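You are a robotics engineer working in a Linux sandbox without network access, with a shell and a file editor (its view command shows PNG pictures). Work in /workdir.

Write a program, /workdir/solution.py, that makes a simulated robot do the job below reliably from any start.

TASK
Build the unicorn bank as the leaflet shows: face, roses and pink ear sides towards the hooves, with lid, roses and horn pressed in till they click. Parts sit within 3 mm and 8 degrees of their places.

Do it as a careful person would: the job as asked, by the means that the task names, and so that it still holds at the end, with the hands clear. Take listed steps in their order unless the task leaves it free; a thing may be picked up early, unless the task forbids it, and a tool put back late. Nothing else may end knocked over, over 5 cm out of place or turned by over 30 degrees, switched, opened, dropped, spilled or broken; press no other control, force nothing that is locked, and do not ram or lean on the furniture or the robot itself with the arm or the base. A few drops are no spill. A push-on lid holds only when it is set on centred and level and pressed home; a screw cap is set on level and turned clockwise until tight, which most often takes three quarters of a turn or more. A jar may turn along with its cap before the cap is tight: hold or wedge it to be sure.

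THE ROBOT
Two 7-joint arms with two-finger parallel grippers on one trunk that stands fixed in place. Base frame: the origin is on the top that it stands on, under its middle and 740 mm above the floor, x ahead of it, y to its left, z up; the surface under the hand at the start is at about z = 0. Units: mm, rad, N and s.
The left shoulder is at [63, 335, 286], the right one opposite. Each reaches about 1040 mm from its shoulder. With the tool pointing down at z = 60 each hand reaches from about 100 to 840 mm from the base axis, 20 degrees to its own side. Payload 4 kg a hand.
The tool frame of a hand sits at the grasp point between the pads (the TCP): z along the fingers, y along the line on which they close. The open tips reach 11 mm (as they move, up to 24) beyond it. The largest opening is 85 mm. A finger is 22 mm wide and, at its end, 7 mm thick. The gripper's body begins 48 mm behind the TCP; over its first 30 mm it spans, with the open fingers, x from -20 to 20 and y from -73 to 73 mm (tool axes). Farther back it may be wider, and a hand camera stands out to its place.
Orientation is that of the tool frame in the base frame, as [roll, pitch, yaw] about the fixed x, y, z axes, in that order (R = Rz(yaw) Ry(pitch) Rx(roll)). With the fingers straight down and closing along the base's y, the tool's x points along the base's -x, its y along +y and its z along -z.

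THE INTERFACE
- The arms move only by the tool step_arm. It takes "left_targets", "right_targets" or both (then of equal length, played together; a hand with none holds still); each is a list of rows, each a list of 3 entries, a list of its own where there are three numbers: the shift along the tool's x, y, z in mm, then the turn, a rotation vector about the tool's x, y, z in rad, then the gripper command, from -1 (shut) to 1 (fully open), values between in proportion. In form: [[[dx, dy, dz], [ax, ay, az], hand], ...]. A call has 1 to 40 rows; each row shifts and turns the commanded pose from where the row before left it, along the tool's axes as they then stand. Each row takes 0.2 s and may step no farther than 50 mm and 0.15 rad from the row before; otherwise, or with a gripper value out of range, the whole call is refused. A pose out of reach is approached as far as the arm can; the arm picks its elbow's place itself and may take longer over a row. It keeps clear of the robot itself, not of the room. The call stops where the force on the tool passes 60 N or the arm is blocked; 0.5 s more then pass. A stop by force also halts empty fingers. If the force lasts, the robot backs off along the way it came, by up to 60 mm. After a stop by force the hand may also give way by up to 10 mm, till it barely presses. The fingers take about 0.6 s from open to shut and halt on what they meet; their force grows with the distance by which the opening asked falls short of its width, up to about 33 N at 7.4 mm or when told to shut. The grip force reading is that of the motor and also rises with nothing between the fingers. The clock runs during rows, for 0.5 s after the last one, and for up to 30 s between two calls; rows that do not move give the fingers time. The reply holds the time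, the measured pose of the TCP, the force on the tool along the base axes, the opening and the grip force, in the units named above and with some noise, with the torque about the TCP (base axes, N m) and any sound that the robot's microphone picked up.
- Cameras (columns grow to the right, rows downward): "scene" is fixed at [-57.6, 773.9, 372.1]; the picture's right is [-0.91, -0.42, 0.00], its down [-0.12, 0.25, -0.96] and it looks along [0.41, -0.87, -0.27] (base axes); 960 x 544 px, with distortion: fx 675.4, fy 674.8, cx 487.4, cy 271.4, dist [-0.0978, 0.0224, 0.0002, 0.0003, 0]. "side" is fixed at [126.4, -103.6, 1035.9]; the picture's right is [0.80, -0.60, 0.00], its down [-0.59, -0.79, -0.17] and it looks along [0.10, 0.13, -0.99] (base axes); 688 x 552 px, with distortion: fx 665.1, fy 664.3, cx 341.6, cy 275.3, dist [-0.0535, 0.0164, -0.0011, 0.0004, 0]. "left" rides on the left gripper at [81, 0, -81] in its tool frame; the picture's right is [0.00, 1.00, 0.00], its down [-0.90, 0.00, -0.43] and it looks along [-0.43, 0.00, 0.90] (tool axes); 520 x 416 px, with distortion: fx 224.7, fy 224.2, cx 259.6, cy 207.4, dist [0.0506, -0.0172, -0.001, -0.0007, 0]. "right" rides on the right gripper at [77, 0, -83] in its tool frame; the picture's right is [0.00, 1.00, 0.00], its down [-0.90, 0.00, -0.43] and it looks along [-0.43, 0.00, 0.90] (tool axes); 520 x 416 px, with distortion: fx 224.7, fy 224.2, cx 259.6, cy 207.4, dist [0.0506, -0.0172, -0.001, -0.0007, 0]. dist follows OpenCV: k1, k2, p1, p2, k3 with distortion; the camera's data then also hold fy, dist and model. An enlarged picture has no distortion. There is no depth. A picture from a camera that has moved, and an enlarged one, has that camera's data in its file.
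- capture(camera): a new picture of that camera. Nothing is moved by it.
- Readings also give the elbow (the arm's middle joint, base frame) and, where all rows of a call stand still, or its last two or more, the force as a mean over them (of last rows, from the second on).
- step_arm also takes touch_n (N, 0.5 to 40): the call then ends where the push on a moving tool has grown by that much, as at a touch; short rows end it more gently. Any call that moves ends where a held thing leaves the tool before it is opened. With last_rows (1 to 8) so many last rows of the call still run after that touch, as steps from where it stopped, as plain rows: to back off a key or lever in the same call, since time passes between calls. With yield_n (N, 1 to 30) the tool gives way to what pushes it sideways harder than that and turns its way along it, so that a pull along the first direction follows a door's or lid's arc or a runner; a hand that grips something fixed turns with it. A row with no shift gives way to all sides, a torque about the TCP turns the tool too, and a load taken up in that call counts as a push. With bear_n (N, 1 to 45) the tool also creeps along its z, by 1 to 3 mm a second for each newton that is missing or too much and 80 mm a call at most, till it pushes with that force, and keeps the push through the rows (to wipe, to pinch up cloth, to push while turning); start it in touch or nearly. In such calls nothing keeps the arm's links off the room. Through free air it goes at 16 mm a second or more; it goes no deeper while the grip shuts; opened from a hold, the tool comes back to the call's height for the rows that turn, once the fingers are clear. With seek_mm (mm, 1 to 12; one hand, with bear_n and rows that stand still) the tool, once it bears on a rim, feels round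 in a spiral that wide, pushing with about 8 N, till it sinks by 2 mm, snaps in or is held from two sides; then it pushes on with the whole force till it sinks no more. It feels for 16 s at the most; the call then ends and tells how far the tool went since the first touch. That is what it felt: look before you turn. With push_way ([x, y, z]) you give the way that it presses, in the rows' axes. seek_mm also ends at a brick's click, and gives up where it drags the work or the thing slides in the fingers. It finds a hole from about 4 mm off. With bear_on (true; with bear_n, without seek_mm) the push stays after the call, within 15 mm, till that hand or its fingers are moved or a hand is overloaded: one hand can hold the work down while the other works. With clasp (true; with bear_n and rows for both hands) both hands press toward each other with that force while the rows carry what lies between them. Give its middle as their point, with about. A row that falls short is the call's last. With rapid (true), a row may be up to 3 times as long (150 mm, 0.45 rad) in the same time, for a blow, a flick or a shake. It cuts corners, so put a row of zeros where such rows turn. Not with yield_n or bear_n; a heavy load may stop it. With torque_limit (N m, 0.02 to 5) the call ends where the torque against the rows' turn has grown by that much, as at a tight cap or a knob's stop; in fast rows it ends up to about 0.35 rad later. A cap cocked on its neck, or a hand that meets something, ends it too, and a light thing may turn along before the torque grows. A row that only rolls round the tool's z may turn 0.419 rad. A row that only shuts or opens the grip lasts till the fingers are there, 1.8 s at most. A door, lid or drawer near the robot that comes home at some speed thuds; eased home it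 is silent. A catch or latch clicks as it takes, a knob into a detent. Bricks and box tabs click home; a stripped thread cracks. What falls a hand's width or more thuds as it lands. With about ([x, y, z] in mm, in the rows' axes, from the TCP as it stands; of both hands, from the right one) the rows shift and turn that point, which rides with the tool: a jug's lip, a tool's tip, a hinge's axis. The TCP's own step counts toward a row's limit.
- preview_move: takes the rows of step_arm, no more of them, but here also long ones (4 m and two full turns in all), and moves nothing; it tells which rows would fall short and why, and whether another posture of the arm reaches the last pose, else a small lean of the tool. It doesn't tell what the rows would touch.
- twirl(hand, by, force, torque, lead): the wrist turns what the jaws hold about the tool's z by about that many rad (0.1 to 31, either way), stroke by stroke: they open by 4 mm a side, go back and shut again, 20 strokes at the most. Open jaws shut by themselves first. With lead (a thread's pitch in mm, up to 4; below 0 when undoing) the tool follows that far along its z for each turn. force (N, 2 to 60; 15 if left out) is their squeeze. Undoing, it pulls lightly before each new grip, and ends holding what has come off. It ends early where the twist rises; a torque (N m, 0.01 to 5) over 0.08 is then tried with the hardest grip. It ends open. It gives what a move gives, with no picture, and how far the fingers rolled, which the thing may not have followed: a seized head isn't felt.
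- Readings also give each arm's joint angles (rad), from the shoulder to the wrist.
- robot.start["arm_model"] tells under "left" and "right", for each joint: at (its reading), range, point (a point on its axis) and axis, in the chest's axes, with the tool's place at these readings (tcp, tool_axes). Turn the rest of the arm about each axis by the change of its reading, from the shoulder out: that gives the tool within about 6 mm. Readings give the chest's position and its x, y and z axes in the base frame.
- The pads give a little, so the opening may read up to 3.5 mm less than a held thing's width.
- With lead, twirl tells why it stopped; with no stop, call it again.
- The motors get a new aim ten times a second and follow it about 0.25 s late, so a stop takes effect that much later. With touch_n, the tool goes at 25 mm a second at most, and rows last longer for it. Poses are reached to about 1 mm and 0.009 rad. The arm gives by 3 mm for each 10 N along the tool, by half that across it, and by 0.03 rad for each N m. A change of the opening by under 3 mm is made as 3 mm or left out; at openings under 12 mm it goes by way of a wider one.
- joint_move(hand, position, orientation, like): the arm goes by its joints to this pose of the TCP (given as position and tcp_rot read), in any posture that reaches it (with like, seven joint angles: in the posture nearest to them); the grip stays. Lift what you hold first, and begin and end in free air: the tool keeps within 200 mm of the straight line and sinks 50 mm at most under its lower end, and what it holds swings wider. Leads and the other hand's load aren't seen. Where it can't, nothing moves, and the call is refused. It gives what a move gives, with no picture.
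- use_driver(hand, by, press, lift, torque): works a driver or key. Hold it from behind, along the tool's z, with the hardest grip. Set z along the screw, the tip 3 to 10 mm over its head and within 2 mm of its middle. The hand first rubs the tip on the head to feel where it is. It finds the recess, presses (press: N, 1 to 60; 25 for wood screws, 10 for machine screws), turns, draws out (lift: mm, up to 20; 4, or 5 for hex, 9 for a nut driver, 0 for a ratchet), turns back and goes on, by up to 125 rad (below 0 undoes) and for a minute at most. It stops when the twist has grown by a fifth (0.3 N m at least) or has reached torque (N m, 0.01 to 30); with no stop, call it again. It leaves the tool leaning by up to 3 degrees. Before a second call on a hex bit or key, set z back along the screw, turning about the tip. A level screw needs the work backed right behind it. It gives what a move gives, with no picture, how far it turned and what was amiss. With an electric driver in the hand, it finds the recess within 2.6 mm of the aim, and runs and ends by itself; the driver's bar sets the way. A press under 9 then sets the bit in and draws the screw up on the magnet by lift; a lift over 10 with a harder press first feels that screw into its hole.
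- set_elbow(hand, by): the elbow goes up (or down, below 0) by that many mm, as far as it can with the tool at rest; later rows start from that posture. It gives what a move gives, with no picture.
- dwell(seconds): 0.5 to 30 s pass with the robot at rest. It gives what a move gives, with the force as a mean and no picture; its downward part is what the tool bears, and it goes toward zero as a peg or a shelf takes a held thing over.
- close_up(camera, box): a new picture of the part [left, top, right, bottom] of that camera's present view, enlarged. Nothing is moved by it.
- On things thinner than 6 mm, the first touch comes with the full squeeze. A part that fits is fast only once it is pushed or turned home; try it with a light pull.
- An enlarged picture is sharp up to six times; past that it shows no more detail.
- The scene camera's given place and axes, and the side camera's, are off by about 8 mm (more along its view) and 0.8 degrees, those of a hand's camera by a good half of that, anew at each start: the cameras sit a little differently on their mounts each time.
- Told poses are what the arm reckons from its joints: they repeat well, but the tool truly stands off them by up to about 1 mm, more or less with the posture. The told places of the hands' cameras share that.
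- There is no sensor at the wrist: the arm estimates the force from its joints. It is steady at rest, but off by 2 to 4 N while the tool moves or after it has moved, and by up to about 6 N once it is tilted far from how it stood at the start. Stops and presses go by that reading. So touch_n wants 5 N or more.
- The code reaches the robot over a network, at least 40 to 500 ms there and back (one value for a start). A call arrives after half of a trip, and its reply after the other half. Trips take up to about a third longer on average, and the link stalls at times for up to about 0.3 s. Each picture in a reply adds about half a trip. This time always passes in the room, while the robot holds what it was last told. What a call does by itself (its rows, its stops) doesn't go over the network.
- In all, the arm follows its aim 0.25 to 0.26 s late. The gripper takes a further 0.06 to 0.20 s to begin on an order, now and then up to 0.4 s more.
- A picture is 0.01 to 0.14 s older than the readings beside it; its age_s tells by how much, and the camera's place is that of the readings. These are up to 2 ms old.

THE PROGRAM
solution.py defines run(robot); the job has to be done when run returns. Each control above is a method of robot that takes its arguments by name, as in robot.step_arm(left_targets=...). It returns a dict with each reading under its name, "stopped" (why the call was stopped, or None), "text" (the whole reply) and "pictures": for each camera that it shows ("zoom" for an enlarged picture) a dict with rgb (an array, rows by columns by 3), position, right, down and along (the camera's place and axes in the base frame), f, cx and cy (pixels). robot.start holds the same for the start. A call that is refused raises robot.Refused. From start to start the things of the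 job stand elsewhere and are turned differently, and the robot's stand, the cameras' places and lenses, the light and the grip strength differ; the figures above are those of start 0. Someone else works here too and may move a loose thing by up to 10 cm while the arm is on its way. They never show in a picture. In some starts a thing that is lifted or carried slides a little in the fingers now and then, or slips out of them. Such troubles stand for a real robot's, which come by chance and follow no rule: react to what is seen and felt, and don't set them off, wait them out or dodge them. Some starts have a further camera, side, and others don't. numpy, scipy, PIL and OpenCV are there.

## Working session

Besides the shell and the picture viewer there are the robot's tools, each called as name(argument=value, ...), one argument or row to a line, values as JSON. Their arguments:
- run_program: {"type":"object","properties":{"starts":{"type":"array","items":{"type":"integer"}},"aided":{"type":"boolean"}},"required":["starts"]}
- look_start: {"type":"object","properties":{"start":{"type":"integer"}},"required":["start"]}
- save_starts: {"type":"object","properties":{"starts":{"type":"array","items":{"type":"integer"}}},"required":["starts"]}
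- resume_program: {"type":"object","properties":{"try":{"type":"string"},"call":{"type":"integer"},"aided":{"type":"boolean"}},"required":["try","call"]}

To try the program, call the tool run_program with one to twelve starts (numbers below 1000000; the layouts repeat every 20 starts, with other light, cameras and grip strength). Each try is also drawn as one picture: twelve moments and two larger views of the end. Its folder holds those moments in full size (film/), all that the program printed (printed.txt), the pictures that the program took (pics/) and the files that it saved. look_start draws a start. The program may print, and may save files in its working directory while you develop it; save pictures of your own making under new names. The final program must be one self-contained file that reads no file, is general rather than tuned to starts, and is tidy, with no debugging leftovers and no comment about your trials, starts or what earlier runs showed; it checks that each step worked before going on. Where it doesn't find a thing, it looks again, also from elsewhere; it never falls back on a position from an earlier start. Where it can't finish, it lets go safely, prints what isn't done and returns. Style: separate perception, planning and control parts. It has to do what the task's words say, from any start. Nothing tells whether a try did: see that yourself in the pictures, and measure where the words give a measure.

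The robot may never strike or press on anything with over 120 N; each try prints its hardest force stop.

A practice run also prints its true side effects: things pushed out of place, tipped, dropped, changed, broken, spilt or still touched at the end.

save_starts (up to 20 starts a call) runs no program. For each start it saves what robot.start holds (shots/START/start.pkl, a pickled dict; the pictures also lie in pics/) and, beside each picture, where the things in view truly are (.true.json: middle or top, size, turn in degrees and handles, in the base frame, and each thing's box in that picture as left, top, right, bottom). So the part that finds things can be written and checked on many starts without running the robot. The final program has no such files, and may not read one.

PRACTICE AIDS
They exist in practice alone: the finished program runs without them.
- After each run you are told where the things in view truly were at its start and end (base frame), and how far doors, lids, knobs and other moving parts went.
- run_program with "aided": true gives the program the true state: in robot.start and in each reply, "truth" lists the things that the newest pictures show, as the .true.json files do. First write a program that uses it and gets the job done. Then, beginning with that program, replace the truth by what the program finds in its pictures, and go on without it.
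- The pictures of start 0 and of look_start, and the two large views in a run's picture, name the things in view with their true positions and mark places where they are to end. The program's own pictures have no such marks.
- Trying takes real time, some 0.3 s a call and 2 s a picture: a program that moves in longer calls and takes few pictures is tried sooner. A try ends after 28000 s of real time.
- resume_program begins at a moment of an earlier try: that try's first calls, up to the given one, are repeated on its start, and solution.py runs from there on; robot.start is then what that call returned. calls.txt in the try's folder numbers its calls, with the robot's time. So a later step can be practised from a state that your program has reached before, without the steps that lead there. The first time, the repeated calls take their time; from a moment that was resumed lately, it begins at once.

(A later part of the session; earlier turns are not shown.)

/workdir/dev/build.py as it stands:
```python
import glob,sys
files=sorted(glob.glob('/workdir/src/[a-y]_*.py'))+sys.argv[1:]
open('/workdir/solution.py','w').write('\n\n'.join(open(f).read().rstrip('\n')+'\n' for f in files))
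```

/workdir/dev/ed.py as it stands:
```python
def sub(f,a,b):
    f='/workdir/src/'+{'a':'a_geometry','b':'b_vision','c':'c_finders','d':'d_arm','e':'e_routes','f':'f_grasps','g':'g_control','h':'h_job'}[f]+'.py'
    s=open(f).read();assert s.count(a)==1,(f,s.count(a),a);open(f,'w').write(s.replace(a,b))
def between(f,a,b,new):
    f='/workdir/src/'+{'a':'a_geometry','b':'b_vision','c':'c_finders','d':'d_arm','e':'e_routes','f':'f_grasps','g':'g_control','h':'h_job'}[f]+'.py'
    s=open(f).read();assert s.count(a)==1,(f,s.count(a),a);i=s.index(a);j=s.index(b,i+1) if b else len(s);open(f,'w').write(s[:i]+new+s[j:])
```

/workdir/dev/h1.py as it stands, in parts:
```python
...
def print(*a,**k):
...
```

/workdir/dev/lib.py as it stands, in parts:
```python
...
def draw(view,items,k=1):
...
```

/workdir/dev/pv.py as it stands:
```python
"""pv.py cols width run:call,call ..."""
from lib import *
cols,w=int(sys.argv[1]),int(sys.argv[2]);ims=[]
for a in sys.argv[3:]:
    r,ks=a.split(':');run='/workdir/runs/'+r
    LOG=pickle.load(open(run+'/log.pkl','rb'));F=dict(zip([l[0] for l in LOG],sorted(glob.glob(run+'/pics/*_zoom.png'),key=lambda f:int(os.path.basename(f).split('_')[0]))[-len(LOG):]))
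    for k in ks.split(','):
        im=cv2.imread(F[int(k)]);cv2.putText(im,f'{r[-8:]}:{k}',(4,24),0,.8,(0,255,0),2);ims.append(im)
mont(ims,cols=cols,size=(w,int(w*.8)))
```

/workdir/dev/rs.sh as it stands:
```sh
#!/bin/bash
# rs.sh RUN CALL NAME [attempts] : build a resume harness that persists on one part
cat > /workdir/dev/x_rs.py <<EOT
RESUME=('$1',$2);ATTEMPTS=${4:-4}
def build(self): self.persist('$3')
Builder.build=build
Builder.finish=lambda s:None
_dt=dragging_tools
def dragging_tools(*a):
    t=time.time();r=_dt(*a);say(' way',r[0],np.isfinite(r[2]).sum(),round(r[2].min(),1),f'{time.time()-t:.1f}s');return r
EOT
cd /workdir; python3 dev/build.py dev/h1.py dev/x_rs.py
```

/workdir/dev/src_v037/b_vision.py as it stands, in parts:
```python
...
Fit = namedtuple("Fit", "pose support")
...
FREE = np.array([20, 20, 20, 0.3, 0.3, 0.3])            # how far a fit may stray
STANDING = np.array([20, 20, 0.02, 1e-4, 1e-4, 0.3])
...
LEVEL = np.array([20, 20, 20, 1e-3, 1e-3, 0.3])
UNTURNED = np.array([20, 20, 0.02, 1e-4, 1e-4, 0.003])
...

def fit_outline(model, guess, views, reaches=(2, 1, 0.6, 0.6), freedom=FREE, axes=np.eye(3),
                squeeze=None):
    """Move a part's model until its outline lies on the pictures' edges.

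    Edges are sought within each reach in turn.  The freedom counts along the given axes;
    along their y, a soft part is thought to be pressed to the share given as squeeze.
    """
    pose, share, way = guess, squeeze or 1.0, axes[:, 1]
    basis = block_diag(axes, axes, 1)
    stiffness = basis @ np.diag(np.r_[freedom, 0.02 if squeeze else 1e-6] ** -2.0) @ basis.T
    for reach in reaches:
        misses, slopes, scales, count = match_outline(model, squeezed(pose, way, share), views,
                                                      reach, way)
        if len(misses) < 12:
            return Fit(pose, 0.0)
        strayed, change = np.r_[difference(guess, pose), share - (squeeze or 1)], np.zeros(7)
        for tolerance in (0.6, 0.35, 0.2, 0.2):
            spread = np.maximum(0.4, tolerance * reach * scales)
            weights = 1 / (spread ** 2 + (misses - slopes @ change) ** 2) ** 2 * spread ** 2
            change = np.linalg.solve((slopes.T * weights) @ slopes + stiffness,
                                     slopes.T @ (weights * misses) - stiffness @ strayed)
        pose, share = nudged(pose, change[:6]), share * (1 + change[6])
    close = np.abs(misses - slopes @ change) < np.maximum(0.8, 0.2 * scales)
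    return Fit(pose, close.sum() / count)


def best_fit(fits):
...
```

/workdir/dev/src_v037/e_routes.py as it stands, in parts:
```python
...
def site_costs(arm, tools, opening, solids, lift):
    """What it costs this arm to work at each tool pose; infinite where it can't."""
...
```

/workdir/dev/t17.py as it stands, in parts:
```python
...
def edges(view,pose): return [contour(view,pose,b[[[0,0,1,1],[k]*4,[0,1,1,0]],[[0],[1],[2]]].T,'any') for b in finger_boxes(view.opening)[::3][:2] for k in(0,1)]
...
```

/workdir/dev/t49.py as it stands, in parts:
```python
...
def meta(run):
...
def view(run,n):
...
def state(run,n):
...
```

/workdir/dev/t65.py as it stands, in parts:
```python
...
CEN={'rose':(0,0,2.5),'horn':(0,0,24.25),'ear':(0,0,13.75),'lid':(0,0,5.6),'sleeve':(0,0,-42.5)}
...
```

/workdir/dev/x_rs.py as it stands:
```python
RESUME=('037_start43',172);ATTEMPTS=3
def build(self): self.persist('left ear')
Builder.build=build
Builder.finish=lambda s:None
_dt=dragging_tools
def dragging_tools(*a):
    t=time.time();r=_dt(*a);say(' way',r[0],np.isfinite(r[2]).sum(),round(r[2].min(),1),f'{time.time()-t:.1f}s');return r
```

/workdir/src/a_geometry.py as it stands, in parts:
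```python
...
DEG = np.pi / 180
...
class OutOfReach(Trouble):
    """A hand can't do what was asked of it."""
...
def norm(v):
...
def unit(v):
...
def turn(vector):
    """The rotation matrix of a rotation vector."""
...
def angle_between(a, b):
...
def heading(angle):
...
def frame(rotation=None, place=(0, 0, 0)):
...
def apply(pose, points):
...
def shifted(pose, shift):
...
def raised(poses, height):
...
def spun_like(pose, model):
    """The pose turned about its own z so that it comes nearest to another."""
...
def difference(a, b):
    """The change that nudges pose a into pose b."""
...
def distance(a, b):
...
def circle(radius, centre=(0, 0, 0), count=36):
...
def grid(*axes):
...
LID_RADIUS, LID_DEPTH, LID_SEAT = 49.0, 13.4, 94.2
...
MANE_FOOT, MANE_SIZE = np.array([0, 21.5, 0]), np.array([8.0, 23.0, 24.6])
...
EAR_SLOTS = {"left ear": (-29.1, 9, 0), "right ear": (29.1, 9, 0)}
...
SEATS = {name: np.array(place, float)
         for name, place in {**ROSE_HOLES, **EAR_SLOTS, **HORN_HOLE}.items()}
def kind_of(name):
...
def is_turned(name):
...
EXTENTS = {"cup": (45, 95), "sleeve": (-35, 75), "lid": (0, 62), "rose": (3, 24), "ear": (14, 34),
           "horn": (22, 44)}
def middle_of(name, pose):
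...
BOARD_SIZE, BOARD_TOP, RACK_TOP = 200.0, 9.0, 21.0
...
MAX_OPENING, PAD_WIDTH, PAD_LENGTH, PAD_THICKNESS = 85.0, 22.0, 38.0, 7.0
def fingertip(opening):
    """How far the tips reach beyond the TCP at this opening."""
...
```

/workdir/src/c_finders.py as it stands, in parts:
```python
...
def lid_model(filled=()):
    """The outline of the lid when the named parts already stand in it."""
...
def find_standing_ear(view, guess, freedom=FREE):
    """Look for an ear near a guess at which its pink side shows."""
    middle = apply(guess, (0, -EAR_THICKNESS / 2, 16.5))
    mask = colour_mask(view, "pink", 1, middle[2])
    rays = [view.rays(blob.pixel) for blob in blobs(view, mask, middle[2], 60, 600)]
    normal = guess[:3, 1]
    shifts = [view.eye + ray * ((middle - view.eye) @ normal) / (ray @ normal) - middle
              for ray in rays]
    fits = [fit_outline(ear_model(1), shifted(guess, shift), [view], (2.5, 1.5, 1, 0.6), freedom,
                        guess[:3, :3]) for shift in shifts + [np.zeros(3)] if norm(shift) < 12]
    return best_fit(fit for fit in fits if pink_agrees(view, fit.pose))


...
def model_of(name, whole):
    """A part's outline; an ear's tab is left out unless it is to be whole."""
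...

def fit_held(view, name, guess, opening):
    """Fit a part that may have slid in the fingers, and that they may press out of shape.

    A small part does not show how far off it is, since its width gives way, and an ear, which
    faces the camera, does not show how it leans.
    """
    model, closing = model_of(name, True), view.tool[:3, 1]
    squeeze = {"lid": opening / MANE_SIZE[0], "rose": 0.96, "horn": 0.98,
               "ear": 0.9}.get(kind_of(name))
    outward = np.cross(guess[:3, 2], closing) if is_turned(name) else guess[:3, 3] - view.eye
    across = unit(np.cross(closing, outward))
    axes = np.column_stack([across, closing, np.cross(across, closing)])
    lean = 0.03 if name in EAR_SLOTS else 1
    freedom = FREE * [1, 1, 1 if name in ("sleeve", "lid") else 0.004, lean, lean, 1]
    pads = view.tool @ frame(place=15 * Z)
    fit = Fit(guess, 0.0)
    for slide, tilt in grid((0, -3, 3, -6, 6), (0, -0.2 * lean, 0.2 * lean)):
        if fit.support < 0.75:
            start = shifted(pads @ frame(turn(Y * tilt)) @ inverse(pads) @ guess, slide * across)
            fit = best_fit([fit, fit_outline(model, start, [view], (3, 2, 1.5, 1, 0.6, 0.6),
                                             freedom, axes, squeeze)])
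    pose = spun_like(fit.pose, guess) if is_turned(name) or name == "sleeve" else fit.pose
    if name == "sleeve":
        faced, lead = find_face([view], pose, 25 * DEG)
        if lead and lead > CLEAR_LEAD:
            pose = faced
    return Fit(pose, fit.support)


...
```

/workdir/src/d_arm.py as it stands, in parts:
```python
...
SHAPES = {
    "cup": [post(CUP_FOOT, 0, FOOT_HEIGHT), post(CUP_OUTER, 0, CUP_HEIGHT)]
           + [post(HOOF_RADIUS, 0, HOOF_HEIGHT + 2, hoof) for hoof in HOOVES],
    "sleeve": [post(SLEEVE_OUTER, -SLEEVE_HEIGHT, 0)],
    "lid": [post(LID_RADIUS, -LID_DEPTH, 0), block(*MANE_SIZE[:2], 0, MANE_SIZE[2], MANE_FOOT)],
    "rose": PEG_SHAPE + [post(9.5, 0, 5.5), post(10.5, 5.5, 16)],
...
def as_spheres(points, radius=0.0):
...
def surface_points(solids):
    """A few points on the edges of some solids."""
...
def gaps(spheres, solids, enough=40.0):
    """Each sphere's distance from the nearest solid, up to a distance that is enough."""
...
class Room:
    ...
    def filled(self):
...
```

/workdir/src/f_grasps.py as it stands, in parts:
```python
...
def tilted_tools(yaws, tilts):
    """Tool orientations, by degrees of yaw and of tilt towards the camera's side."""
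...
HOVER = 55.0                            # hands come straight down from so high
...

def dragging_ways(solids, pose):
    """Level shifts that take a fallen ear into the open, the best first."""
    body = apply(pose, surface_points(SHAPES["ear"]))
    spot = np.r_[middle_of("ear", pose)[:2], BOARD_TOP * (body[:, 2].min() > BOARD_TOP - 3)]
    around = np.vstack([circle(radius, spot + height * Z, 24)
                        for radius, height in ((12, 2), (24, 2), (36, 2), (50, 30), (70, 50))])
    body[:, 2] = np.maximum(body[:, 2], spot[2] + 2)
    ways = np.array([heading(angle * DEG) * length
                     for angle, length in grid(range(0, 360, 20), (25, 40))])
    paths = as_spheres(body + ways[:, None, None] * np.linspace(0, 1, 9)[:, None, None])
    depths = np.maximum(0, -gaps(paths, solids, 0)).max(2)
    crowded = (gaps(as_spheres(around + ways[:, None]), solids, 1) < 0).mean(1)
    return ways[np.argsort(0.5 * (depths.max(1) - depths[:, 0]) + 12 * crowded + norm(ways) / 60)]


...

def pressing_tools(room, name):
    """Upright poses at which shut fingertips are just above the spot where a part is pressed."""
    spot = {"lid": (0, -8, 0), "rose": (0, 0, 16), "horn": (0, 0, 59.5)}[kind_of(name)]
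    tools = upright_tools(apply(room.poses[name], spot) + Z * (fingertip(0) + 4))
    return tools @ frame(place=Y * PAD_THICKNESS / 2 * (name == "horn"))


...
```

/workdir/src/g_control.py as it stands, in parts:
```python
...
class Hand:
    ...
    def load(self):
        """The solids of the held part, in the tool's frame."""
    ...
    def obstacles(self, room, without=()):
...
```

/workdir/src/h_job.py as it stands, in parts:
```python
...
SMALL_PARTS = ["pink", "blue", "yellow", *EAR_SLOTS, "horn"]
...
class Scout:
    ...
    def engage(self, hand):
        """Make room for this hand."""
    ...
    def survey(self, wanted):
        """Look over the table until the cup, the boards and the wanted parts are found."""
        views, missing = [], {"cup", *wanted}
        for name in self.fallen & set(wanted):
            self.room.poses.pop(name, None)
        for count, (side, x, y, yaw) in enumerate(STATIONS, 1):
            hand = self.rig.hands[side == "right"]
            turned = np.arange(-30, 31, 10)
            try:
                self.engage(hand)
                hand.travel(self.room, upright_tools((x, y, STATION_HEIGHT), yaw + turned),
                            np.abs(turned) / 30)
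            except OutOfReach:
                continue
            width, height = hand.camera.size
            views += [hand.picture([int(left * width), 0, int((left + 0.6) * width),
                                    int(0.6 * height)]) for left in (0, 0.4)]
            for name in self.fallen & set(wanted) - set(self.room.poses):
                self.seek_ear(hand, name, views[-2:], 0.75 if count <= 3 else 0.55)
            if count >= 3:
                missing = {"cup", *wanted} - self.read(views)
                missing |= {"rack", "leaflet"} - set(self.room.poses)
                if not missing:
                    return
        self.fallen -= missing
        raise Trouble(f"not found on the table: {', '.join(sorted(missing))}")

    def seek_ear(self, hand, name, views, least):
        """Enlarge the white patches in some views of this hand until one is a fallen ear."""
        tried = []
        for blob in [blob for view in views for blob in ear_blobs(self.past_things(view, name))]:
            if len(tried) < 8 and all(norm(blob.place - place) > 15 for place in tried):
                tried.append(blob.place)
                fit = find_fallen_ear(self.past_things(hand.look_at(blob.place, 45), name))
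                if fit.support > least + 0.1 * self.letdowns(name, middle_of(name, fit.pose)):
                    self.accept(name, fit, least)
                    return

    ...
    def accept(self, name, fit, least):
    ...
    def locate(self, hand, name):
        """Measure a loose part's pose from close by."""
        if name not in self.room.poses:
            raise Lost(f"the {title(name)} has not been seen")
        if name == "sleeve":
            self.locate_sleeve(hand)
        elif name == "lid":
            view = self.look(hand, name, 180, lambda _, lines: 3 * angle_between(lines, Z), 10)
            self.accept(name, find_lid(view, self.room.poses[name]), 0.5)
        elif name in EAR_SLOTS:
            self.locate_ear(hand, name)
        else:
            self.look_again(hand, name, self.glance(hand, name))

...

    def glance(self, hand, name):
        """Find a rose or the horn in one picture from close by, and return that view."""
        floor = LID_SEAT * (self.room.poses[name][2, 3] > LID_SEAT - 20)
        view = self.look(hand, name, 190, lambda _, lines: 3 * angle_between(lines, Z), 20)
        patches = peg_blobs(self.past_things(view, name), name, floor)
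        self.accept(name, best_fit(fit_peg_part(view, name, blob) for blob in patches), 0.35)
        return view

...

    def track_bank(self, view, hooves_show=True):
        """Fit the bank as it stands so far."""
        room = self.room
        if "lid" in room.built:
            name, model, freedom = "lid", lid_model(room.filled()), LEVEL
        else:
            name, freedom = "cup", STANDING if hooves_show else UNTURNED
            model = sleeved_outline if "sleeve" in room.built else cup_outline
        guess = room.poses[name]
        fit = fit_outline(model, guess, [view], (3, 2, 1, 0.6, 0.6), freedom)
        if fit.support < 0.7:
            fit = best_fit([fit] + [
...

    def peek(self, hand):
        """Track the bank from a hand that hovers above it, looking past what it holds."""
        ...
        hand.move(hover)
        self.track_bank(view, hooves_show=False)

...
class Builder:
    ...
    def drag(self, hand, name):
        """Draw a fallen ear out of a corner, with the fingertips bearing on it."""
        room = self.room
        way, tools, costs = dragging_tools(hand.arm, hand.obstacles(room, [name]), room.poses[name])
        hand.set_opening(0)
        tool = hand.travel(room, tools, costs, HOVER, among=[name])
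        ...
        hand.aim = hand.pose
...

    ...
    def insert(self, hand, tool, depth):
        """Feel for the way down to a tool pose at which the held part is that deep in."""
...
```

```bash
cd /workdir && python3 - <<'EOF'
import sys; sys.path.insert(0,'dev')
from ed import *
between('b','def fit_outline','    for reach in reaches:','''def fit_outline(model, guess, views, reaches=(2, 1, 0.6, 0.6), freedom=FREE, axes=None,
                squeeze=None):
    """Move a part's model until its outline lies on the pictures' edges.

    Edges are sought within each reach in turn.  The freedom counts at the origin and along the
    axes of a pose; along its y, a soft part is thought to be pressed to the share given as squeeze.
    """
    axes = frame(place=guess[:3, 3]) if axes is None else axes
    pose, share, way = guess, squeeze or 1.0, axes[:3, 1]
    basis = block_diag(axes[:3, :3], axes[:3, :3], 1)
    basis[3:6, :3] = np.cross(axes[:3, 3] - guess[:3, 3], axes[:3, :3].T).T
    stiffness = basis @ np.diag(np.r_[freedom, 0.02 if squeeze else 1e-6] ** -2.0) @ basis.T
''')
sub('c','''                        guess[:3, :3]) for shift''','''                        guess) for shift''')
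between('c','def fit_held','    pose = spun_like(fit.pose','''def fit_held(view, name, guess, opening):
    """Fit a part that may have slid in the fingers, and that they may press out of shape.

    A small part does not show how far off it is, since its width gives way, and an ear, which
    faces the camera, does not show how it leans.
    """
    model, closing = model_of(name, True), view.tool[:3, 1]
    squeeze = {"lid": opening / MANE_SIZE[0], "rose": 0.96, "horn": 0.98,
               "ear": 0.9}.get(kind_of(name))
    outward = np.cross(guess[:3, 2], closing) if is_turned(name) else guess[:3, 3] - view.eye
    across = unit(np.cross(closing, outward))
    pads = frame(np.column_stack([across, closing, np.cross(across, closing)]),
                 apply(view.tool, 15 * Z))
    if name in SEATS:
        pads[:3, 3] = apply(guess, apply(inverse(guess), pads[:3, 3]) * Z * is_turned(name))
    lean = 0.03 if name in EAR_SLOTS else 1
    freedom = FREE * [1, 1, 0.004 if name in SEATS else 1, lean, lean, 1]
    fit = Fit(guess, 0.0)
    for slide, tilt in grid((0, -3, 3, -6, 6), (0, -0.2 * lean, 0.2 * lean)):
        if fit.support < 0.75:
            start = shifted(pads @ frame(turn(Y * tilt)) @ inverse(pads) @ guess, slide * across)
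            fit = best_fit([fit, fit_outline(model, start, [view], (3, 2, 1.5, 1, 0.6, 0.6),
                                             freedom, pads, squeeze)])
''')
EOF
cat > dev/t66.py <<'EOF'
from t65 import *
D=pickle.load(open('held.pkl','rb'));kinds=sys.argv[1].split(',')
for k in kinds:
    rows={};G={};old={}
    for d in D:
        if d['kind']!=k or d['run'][:3] not in sys.argv[2].split(','): continue
        key=(d['run'],d['pick']);v=view(d['run'],d['n']);g=G.setdefault(key,d['g0'])
        f=fit_held(v,d['name'],v.tool@g,d['opening']);G[key]=inverse(v.tool)@f.pose
        def err(p):
            ax=p[:3,2];cl=d['tool'][:3,1];o=np.cross(ax,cl);o*=np.sign(o@d['tool'][:3,2]+1e-3*o@-d['tool'][:3,0])
            return (*np.array([ax,o,cl])@(d['centre']-apply(p,CEN[k])),d['tilt']-np.degrees(angle_between(ax,Z)))
        rows.setdefault(key,[]).append((*err(f.pose),f.support,np.degrees(difference(d['g0'],G[key])[4])))
    A=np.array([r[-1] for r in rows.values()]);print(k,len(A),'mean',A.mean(0),'sd',A.std(0))
    for key,r in rows.items():
        r=np.array(r)
        if np.abs(r[:,:3]).max()>(2.4 if k=='rose' else 1.5) or np.abs(r[:,3]).max()>(8 if k=='rose' else 3): print('  ',key[0][:3],key[0][-2:],key[1],' | '.join(' '.join(f'{x:.0f}' for x in q[:4])+f' ({q[4]:.2f},{q[5]:.0f})' for q in r))
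EOF
cd dev; timeout 550 python3 t66.py horn 030,031,032,033,036,043
```

```text
horn 31 mean [-0.106 -0.942 -0.049  2.801  0.709 -2.823] sd [ 1.73   1.954  0.775 14.782  0.115 14.864]
   030 25 393 1 -3 -0 4 (0.78,2) | 0 -3 -1 7 (0.76,-1)
   032 21 427 0 -1 1 4 (0.77,-3) | -0 -1 -1 2 (0.77,-3)
   032 24 456 5 -3 1 18 (0.42,-18) | 2 -2 0 -1 (0.41,-9)
   032 26 321 -1 -0 -1 0 (0.24,-0) | -1 -0 -1 1 (0.26,-0) | -1 -0 -1 0 (0.24,-0) | 12 6 0 31 (0.29,-31) | 8 4 -1 51 (0.30,-51) | 12 -2 -0 73 (0.32,-73) | 11 -2 -0 74 (0.35,-74) | 8 -0 -1 83 (0.36,-83)
   032 31 469 -4 -6 -1 4 (0.69,7) | -5 -9 0 5 (0.71,6) | -3 -10 1 2 (0.50,6) | -2 -10 1 1 (0.55,13) | -4 -11 1 -6 (0.55,6)
   032 37 587 -1 1 -0 -2 (0.82,4) | -1 2 1 -2 (0.75,4) | -1 1 1 -1 (0.76,3) | -1 0 -0 -1 (0.75,3) | -1 0 1 -1 (0.76,3) | -1 0 1 -1 (0.75,3) | -1 0 1 -1 (0.76,3) | -1 0 -0 -1 (0.73,3)
   036 41 807 -0 -1 1 -0 (0.75,-0) | -0 -1 1 0 (0.62,-1) | -0 -1 1 1 (0.64,-1) | 0 -2 1 0 (0.62,-1)
   036 44 587 0 -1 -1 -0 (0.75,3) | 1 -2 -1 1 (0.76,2)
   043 64 429 -1 -0 -0 -1 (0.76,1) | -1 -1 -3 -0 (0.77,-0)
   043 69 418 -1 2 0 -6 (0.76,5) | 0 0 1 -1 (0.75,-1) | -0 -0 1 -1 (0.75,-0) | -1 -1 1 -0 (0.82,-0)
   043 70 492 -1 1 -0 -5 (0.73,4) | -2 1 -1 -4 (0.59,4) | -1 1 -1 -1 (0.61,0)
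   043 73 396 -1 -1 -0 0 (0.71,-0) | 0 -1 0 1 (0.66,-0) | -1 -2 -0 1 (0.64,-0) | -0 -1 1 1 (0.69,-0) | -0 -2 -0 1 (0.67,-0)
```

```bash
cd /workdir/dev; (timeout 570 python3 t66.py rose 036,043 > o1.txt &) ; timeout 570 python3 t66.py lid,sleeve 036,043; sleep 20; cat o1.txt; grep -h "insert" ../runs/043_start*/trace.txt -A1 | grep -c "peck True"; grep -h "insert" ../runs/043_start*/trace.txt | wc -l
```

```text
lid 21 mean [ 0.379  0.183  0.03  -0.222  0.922 -0.984] sd [0.546 0.604 0.574 0.113 0.064 2.988]
   036 53 122 0 1 0 -0 (1.00,-0) | 0 0 2 -0 (0.96,-0)
   043 77 61 0 0 -0 -0 (0.82,0) | 1 1 -1 0 (0.91,3) | 1 2 -1 -0 (0.93,3)
sleeve 22 mean [ 0.047 -0.202  0.035 -0.227  0.747  0.2  ] sd [0.487 0.449 0.409 0.289 0.13  0.299]
rose 64 mean [-0.223 -0.813 -0.104  0.222  0.889 -0.964] sd [0.517 0.962 0.647 1.111 0.06  1.763]
   036 43 144 -1 -1 1 0 (0.89,-1) | -0 -4 -1 1 (0.88,-4)
   043 64 181 1 -2 -1 0 (0.87,0) | -1 -3 -1 1 (0.91,-0)
   043 64 252 0 -3 -1 -0 (0.99,-2) | 0 -2 -3 -0 (0.97,-2)
83
97
```

```bash
cd /workdir; grep -h "insert" runs/043_start*/trace.txt | grep bank | python3 -c "
import sys,re,numpy as np
A=np.array([[float(x) for x in re.findall(r'-?\d+\.\d*',l)][-6:] for l in sys.stdin]);A=A[np.abs(A[:,2])<20]
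print(len(A),A[:,3:].mean(0).round(2),A[:,3:].std(0).round(2));print(A[np.abs(A[:,3:]).max(1)>1.4][:,3:])"; grep "fit lid" runs/043_start73/trace.txt | tail -5; python3 dev/pv.py 3 420 043_start73:413,418,430 043_start61:446,448 043_start69:$(grep "fit lid" runs/043_start69/trace.txt | tail -1 | awk '{print $1}')
```

```text
74 [ 0.23 -0.07  0.36] [0.68 0.63 0.95]
[[ 1.8 -2.   1.6]
 [ 0.1 -2.  -0.9]
 [ 0.3  0.1  3.1]
 [-0.1 -0.6  3.6]
 [-0.4  0.1  3.8]
 [-0.4  0.2  4. ]
 [-0.2 -0.7  3.5]]
 413  fit lid [311.3 106.8  89.6] yaw -71.4 tilt 0.0  0.77 [-0.3  0.2  3.8]
 418  fit lid [311.4 106.8  89.6] yaw -71.4 tilt 0.0  0.77 [-0.4  0.2  3.8]
 430  fit lid [311.3 106.7  89.4] yaw -71.4 tilt 0.0  0.75 [-0.3  0.3  4. ]
 593  fit lid [310.1 106.8  92.7] yaw -71.0 tilt 0.0  0.76 [-0.1 -0.8  0.7]
 761  fit lid [310.  106.6  92.7] yaw -71.0 tilt 0.0  0.75 [ 0.  -0.6  0.7]Traceback (most recent call last):
  File "/workdir/dev/pv.py", line 8, in <module>
    im=cv2.imread(F[int(k)]);cv2.putText(im,f'{r[-8:]}:{k}',(4,24),0,.8,(0,255,0),2);ims.append(im)
                  ~^^^^^^^^
KeyError: 413
```

View /workdir/dev/v.png

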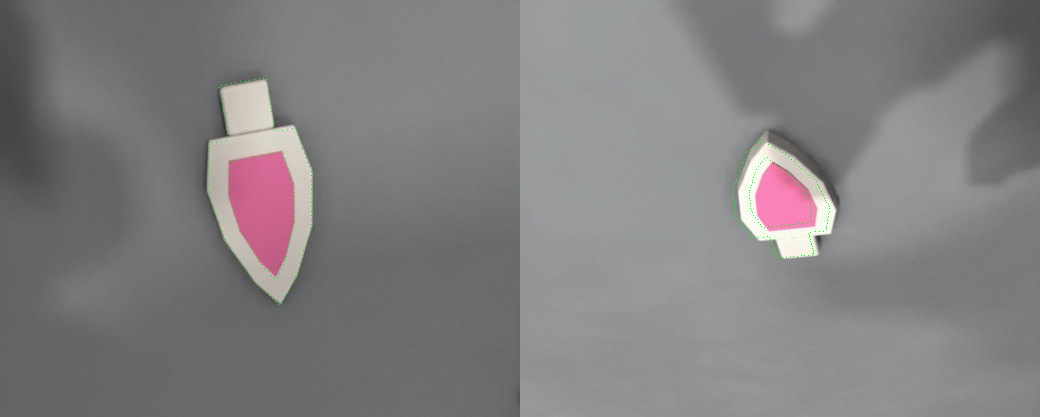

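```bash
cd /workdir; grep -n "insert" runs/043_start*/trace.txt | grep " 3\.[0-9]\]" | cut -c1-120; cat > dev/t67.py <<'EOF'
from t49 import *
ims=[]
for run,n in (('043_start73',412),('043_start73',429),('043_start73',593),('043_start61',446),('043_start61',448),('043_start69',598)):
    M=meta(run)[0];n=max(k for k in M if k<=n);v=view(run,n);st=state(run,n+3)
    ims.append(cv2.resize(draw(v,[(lid_model([k for k in st['built'] if k in SEATS]),st['poses']['lid'])] if n<500 and run[-1]=='3' else []),(440,352)))
cv2.imwrite('v.png',np.vstack([np.hstack(ims[:3]),np.hstack(ims[3:])]))
EOF
grep "fit lid" runs/043_start69/trace.txt | tail -3; cd dev; python3 t67.py
```

```text
runs/043_start66/trace.txt:206: 432  insert slant 68 true-est part [-3.1 -0.5 -1.6] bank [0.3 0.1 3.1]
runs/043_start71/trace.txt:209: 423  insert slant 69 true-est part [ 0.5 -0.9 -0.5] bank [-0.1 -0.6  3.6]
runs/043_start73/trace.txt:215: 419  insert slant 66 true-est part [-6.7 -0.1 -0.6] bank [-0.4  0.1  3.8]
runs/043_start77/trace.txt:207: 408  insert slant 70 true-est part [-1.3  0.1 -0.2] bank [-0.2 -0.7  3.5]
 446  fit lid [363.7  19.4  93.4] yaw -89.4 tilt 0.0  0.84 [0.3 0.6 0. ]
 601  fit lid [363.   19.4  93.2] yaw -90.6 tilt 0.0  0.74 [-0.   0.6  0.2]
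 769  fit lid [363.2  19.6  92.9] yaw -90.6 tilt 0.0  0.73 [-0.2  0.4  0.5]
```

View /workdir/dev/v.png

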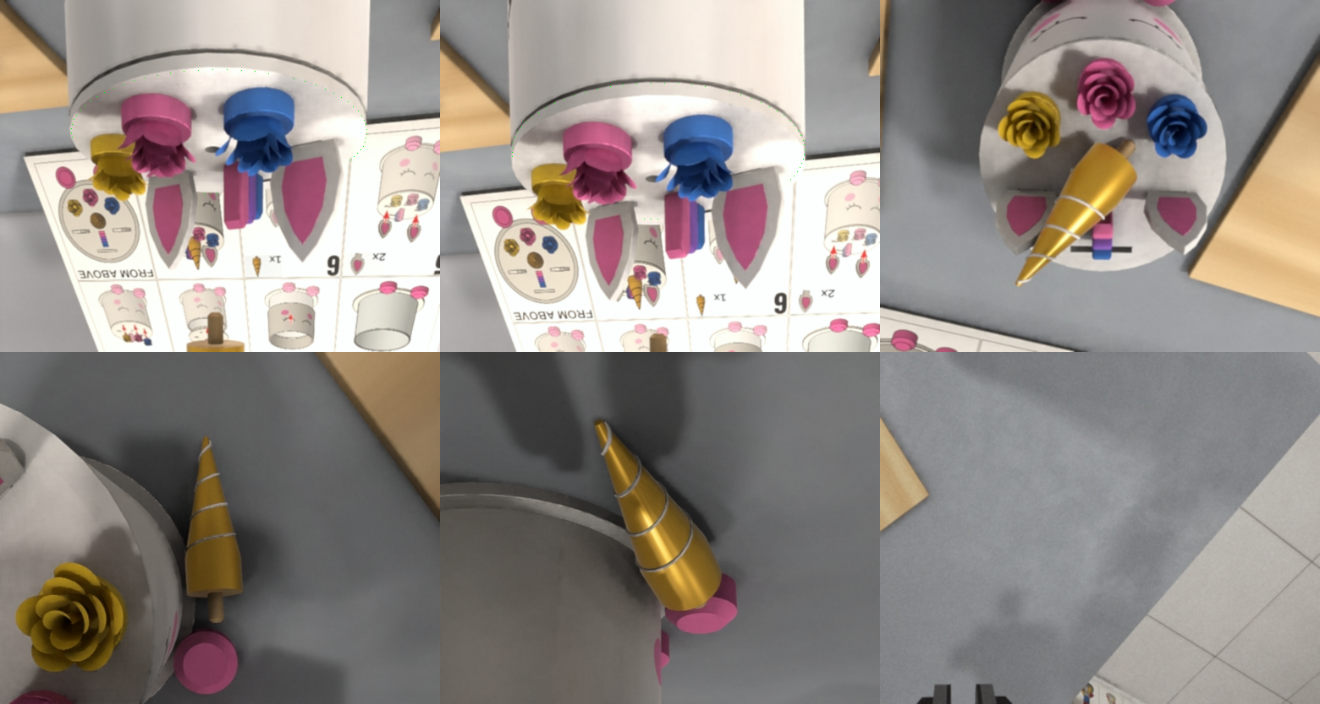

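```bash
cd /workdir && python3 - <<'EOF'
import sys; sys.path.insert(0,'dev')
from ed import *
between('f','def dragging_ways','def pressing_tools','''def dragging_ways(solids, name, pose):
    """Level shifts that take a small part into the open, the best first."""
    body = apply(pose, surface_points(SHAPES[kind_of(name)]))
    floor = max(0, *(top for top in (0, BOARD_TOP, LID_SEAT) if top < body[:, 2].min() + 4))
    around = np.vstack([circle(radius, middle_of(name, pose) * [1, 1, 0] + (floor + rise) * Z, 24)
                        for radius, rise in ((12, 2), (24, 2), (36, 2), (50, 30), (70, 50))])
    body[:, 2] = np.maximum(body[:, 2], floor + 2)
    ways = np.array([heading(angle * DEG) * length
                     for angle, length in grid(range(0, 360, 20), (25, 40))])
    paths = as_spheres(body + ways[:, None, None] * np.linspace(0, 1, 9)[:, None, None])
    depths = np.maximum(0, -gaps(paths, solids, 0)).max(2)
    crowded = (gaps(as_spheres(around + ways[:, None]), solids, 1) < 0).mean(1)
    rolling = is_turned(name) * norm(np.cross(unit(ways), pose[:3, 2]))
    return ways[np.argsort(0.5 * (depths.max(1) - depths[:, 0]) + 12 * crowded + norm(ways) / 60
                           + 0.5 * rolling)]


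def dragging_tools(arm, solids, name, pose):
    """A way to drag a small part, tool poses with shut fingertips on it, and their costs."""
    spots = {"ear": [(14, 2), (4, 2), (24, 2)], "rose": [(7, 10)],      # (height, half thickness)
             "horn": [(9, 10.5), (19, 9.5), (29, 7.5)]}[kind_of(name)]
    rotations = tilted_tools(range(0, 360, 30), (-40, -20, 0, 20, 40))
    lowest = fingertip(0) * Z - np.sign(rotations[:, 2, :1].round(2)) * PAD_WIDTH / 2 * X
    tools = np.array([frame(rotation, apply(pose, height * Z) + (half + 1) * Z - rotation @ tip)
                      for height, half in spots for rotation, tip in zip(rotations, lowest)])
    costs = 3 * angle_between(tools[:, :3, 2], -Z) + 0.4 * (np.arange(len(tools)) // len(rotations))
    for way in dragging_ways(solids, name, pose)[:8]:
        stops = [np.array([shifted(tool, shift) for tool in tools])
                 for shift in np.linspace(0 * way, way, 5)]
        total = costs + np.mean([site_costs(arm, stop, 0, solids, HOVER) for stop in stops], axis=0)
        if np.isfinite(total).any():
            return way, tools, total
    raise OutOfReach("there is no way to drag it")


''')
sub('h','''            elif name in EAR_SLOTS:
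                self.drag(hand, name)''','''            elif name in SMALL_PARTS:
                self.drag(hand, name)''')
sub('h','''        """Draw a fallen ear out of a corner, with the fingertips bearing on it."""
        room = self.room
        way, tools, costs = dragging_tools(hand.arm, hand.obstacles(room, [name]), room.poses[name])
''','''        """Draw a small part out of a corner, with the fingertips bearing on it."""
        room = self.room
        way, tools, costs = dragging_tools(hand.arm, hand.obstacles(room, [name]), name,
                                           room.poses[name])
''')
# a peek keeps the lid's height
between('h','    def track_bank','    def peek','''    def track_bank(self, view, peeking=False):
        """Fit the bank as it stands so far; a peek tells neither its height nor the cup's turn."""
        room = self.room
        if "lid" in room.built:
            name, model, freedom = "lid", lid_model(room.filled()), LEVEL
        else:
            name, freedom = "cup", UNTURNED if peeking else STANDING
            model = sleeved_outline if "sleeve" in room.built else cup_outline
        guess = room.poses[name]
        fit = fit_outline(model, guess, [view], (3, 2, 1, 0.6, 0.6), freedom)
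        if fit.support < 0.7:
            fit = best_fit([fit] + [
                fit_outline(model, shifted(guess, shift), [view], (4, 3, 2, 1, 0.6, 0.6), freedom)
                for shift in circle(5, count=6)])
        self.accept(name, Fit(raised(fit.pose, peeking * (guess - fit.pose)[2, 3]), fit.support), 0.45)

''')
sub('h','self.track_bank(view, hooves_show=False)','self.track_bank(view, peeking=True)')
# look on the lid, too
sub('h','''                missing |= {"rack", "leaflet"} - set(self.room.poses)
                if not missing:
                    return
''','''                missing |= {"rack", "leaflet"} - set(self.room.poses)
                if count == 3 and "cup" not in missing and "lid" in self.room.built:
                    missing -= {name for name in missing if is_turned(name) and self.on_lid(name)}
                if not missing:
                    return
''')
sub('h','''    def seek_ear(self''','''    def on_lid(self, name):
        """Whether a rose or the horn has fallen on the lid."""
        hand = self.rig.hands[int(self.room.poses["lid"][1, 3] < -30)]
        self.room.poses[name] = raised(self.room.poses["lid"], 10 - EXTENTS[kind_of(name)][0])
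        with contextlib.suppress(Trouble):
            self.engage(hand)
            self.glance(hand, name, 40)
            if distance(self.room.poses[name], self.room.poses["lid"]) < LID_RADIUS + 15:
                return True
        del self.room.poses[name]
        return False

    def seek_ear(self''')
sub('h','''    def glance(self, hand, name):''','''    def glance(self, hand, name, margin=20):''')
sub('h','''lambda _, lines: 3 * angle_between(lines, Z), 20)''','''lambda _, lines: 3 * angle_between(lines, Z), margin)''')
EOF
grep -n "survey \[" runs/043_start73/trace.txt runs/043_start69/trace.txt | sed -n '3,4p;12,16p' | cut -c1-100; dev/rs.sh 043_start73 491 horn 4; grep -n " advance " runs/043_start73/trace.txt | sed -n 10,13p
```

```text
runs/043_start73/trace.txt:242: 457 survey ['horn'] [1886s]
runs/043_start73/trace.txt:252: 491 survey ['horn'] [2062s]
runs/043_start69/trace.txt:1:   2 survey ['sleeve', 'lid'] [3s]
runs/043_start69/trace.txt:21:  46 survey [] [158s]
runs/043_start69/trace.txt:59: 129 survey [] [474s]
runs/043_start69/trace.txt:231: 462 survey ['horn'] [1849s]
runs/043_start69/trace.txt:241: 497 survey ['horn'] [2029s]
153: 299 advance right left ear [1155s]
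171: 333 advance right right ear [1245s]
190: 370 advance right horn [1368s]
219: 425 advance right horn [1786s]
```

```bash
cd /workdir; ls; ls src dev; wc -l src/*.py solution.py; cat dev/rs.sh; cat dev/build.py
```

```text
dev
pics
runs
shots
solution.py
src
start0
trace.txt
dev:
base.py
build.py
cal0.py
cal17.npy
calfit17.pkl
calfit9.pkl
e50.py
e51.py
ears.pkl
ed.py
eg.py
er.sh
h0.py
h1.py
held.pkl
leaf.py
lib.py
m0.png
m1.png
meas.py
meas2.py
mont.py
mv.py
o1.txt
ortho.py
pv.py
route.py
route2.py
rs.sh
src_v032
src_v036
src_v037
st.sh
t1.py
t10.py
t11.py
t12.py
t13.py
t14.py
t15.py
t16.py
t17.py
t18.py
t19.py
t2.py
t20.py
t21.py
t22.py
t23.py
t3.py
t30.py
t31.py
t32.py
t33.py
t34.py
t35.py
t36.py
t4.py
t40.py
t41.py
t42.py
t43.py
t44.py
t45.py
t46.py
t47.py
t48.py
t49.py
t5.py
t50.py
t51.py
t52.py
t53.py
t54.py
t55.py
t56.py
t57.py
t58.py
t59.py
t6.py
t60.py
t61.py
t62.py
t63.py
t64.py
t65.py
t66.py
t67.py
t7.py
t8.py
t9.py
tr.sh
truths.py
v.png
v2.png
x1.py
x10.py
x11.py
x12.py
x13.py
x14.py
x15.py
x16.py
x17.py
x2.py
x3.py
x4.py
x5.py
x6.py
x7.py
x8.py
x9.py
x_rs.py

src:
a_geometry.py
b_vision.py
c_finders.py
d_arm.py
e_routes.py
f_grasps.py
g_control.py
h_job.py
   256 src/a_geometry.py
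   270 src/b_vision.py
   617 src/c_finders.py
   269 src/d_arm.py
   145 src/e_routes.py
   387 src/f_grasps.py
   213 src/g_control.py
   664 src/h_job.py
  2943 solution.py
  5764 total
#!/bin/bash
# rs.sh RUN CALL NAME [attempts] : build a resume harness that persists on one part
cat > /workdir/dev/x_rs.py <<EOT
RESUME=('$1',$2);ATTEMPTS=${4:-4}
def build(self): self.persist('$3')
Builder.build=build
Builder.finish=lambda s:None
_dt=dragging_tools
def dragging_tools(*a):
    t=time.time();r=_dt(*a);say(' way',r[0],np.isfinite(r[2]).sum(),round(r[2].min(),1),f'{time.time()-t:.1f}s');return r
EOT
cd /workdir; python3 dev/build.py dev/h1.py dev/x_rs.py
import glob,sys
files=sorted(glob.glob('/workdir/src/[a-y]_*.py'))+sys.argv[1:]
open('/workdir/solution.py','w').write('\n\n'.join(open(f).read().rstrip('\n')+'\n' for f in files))
```

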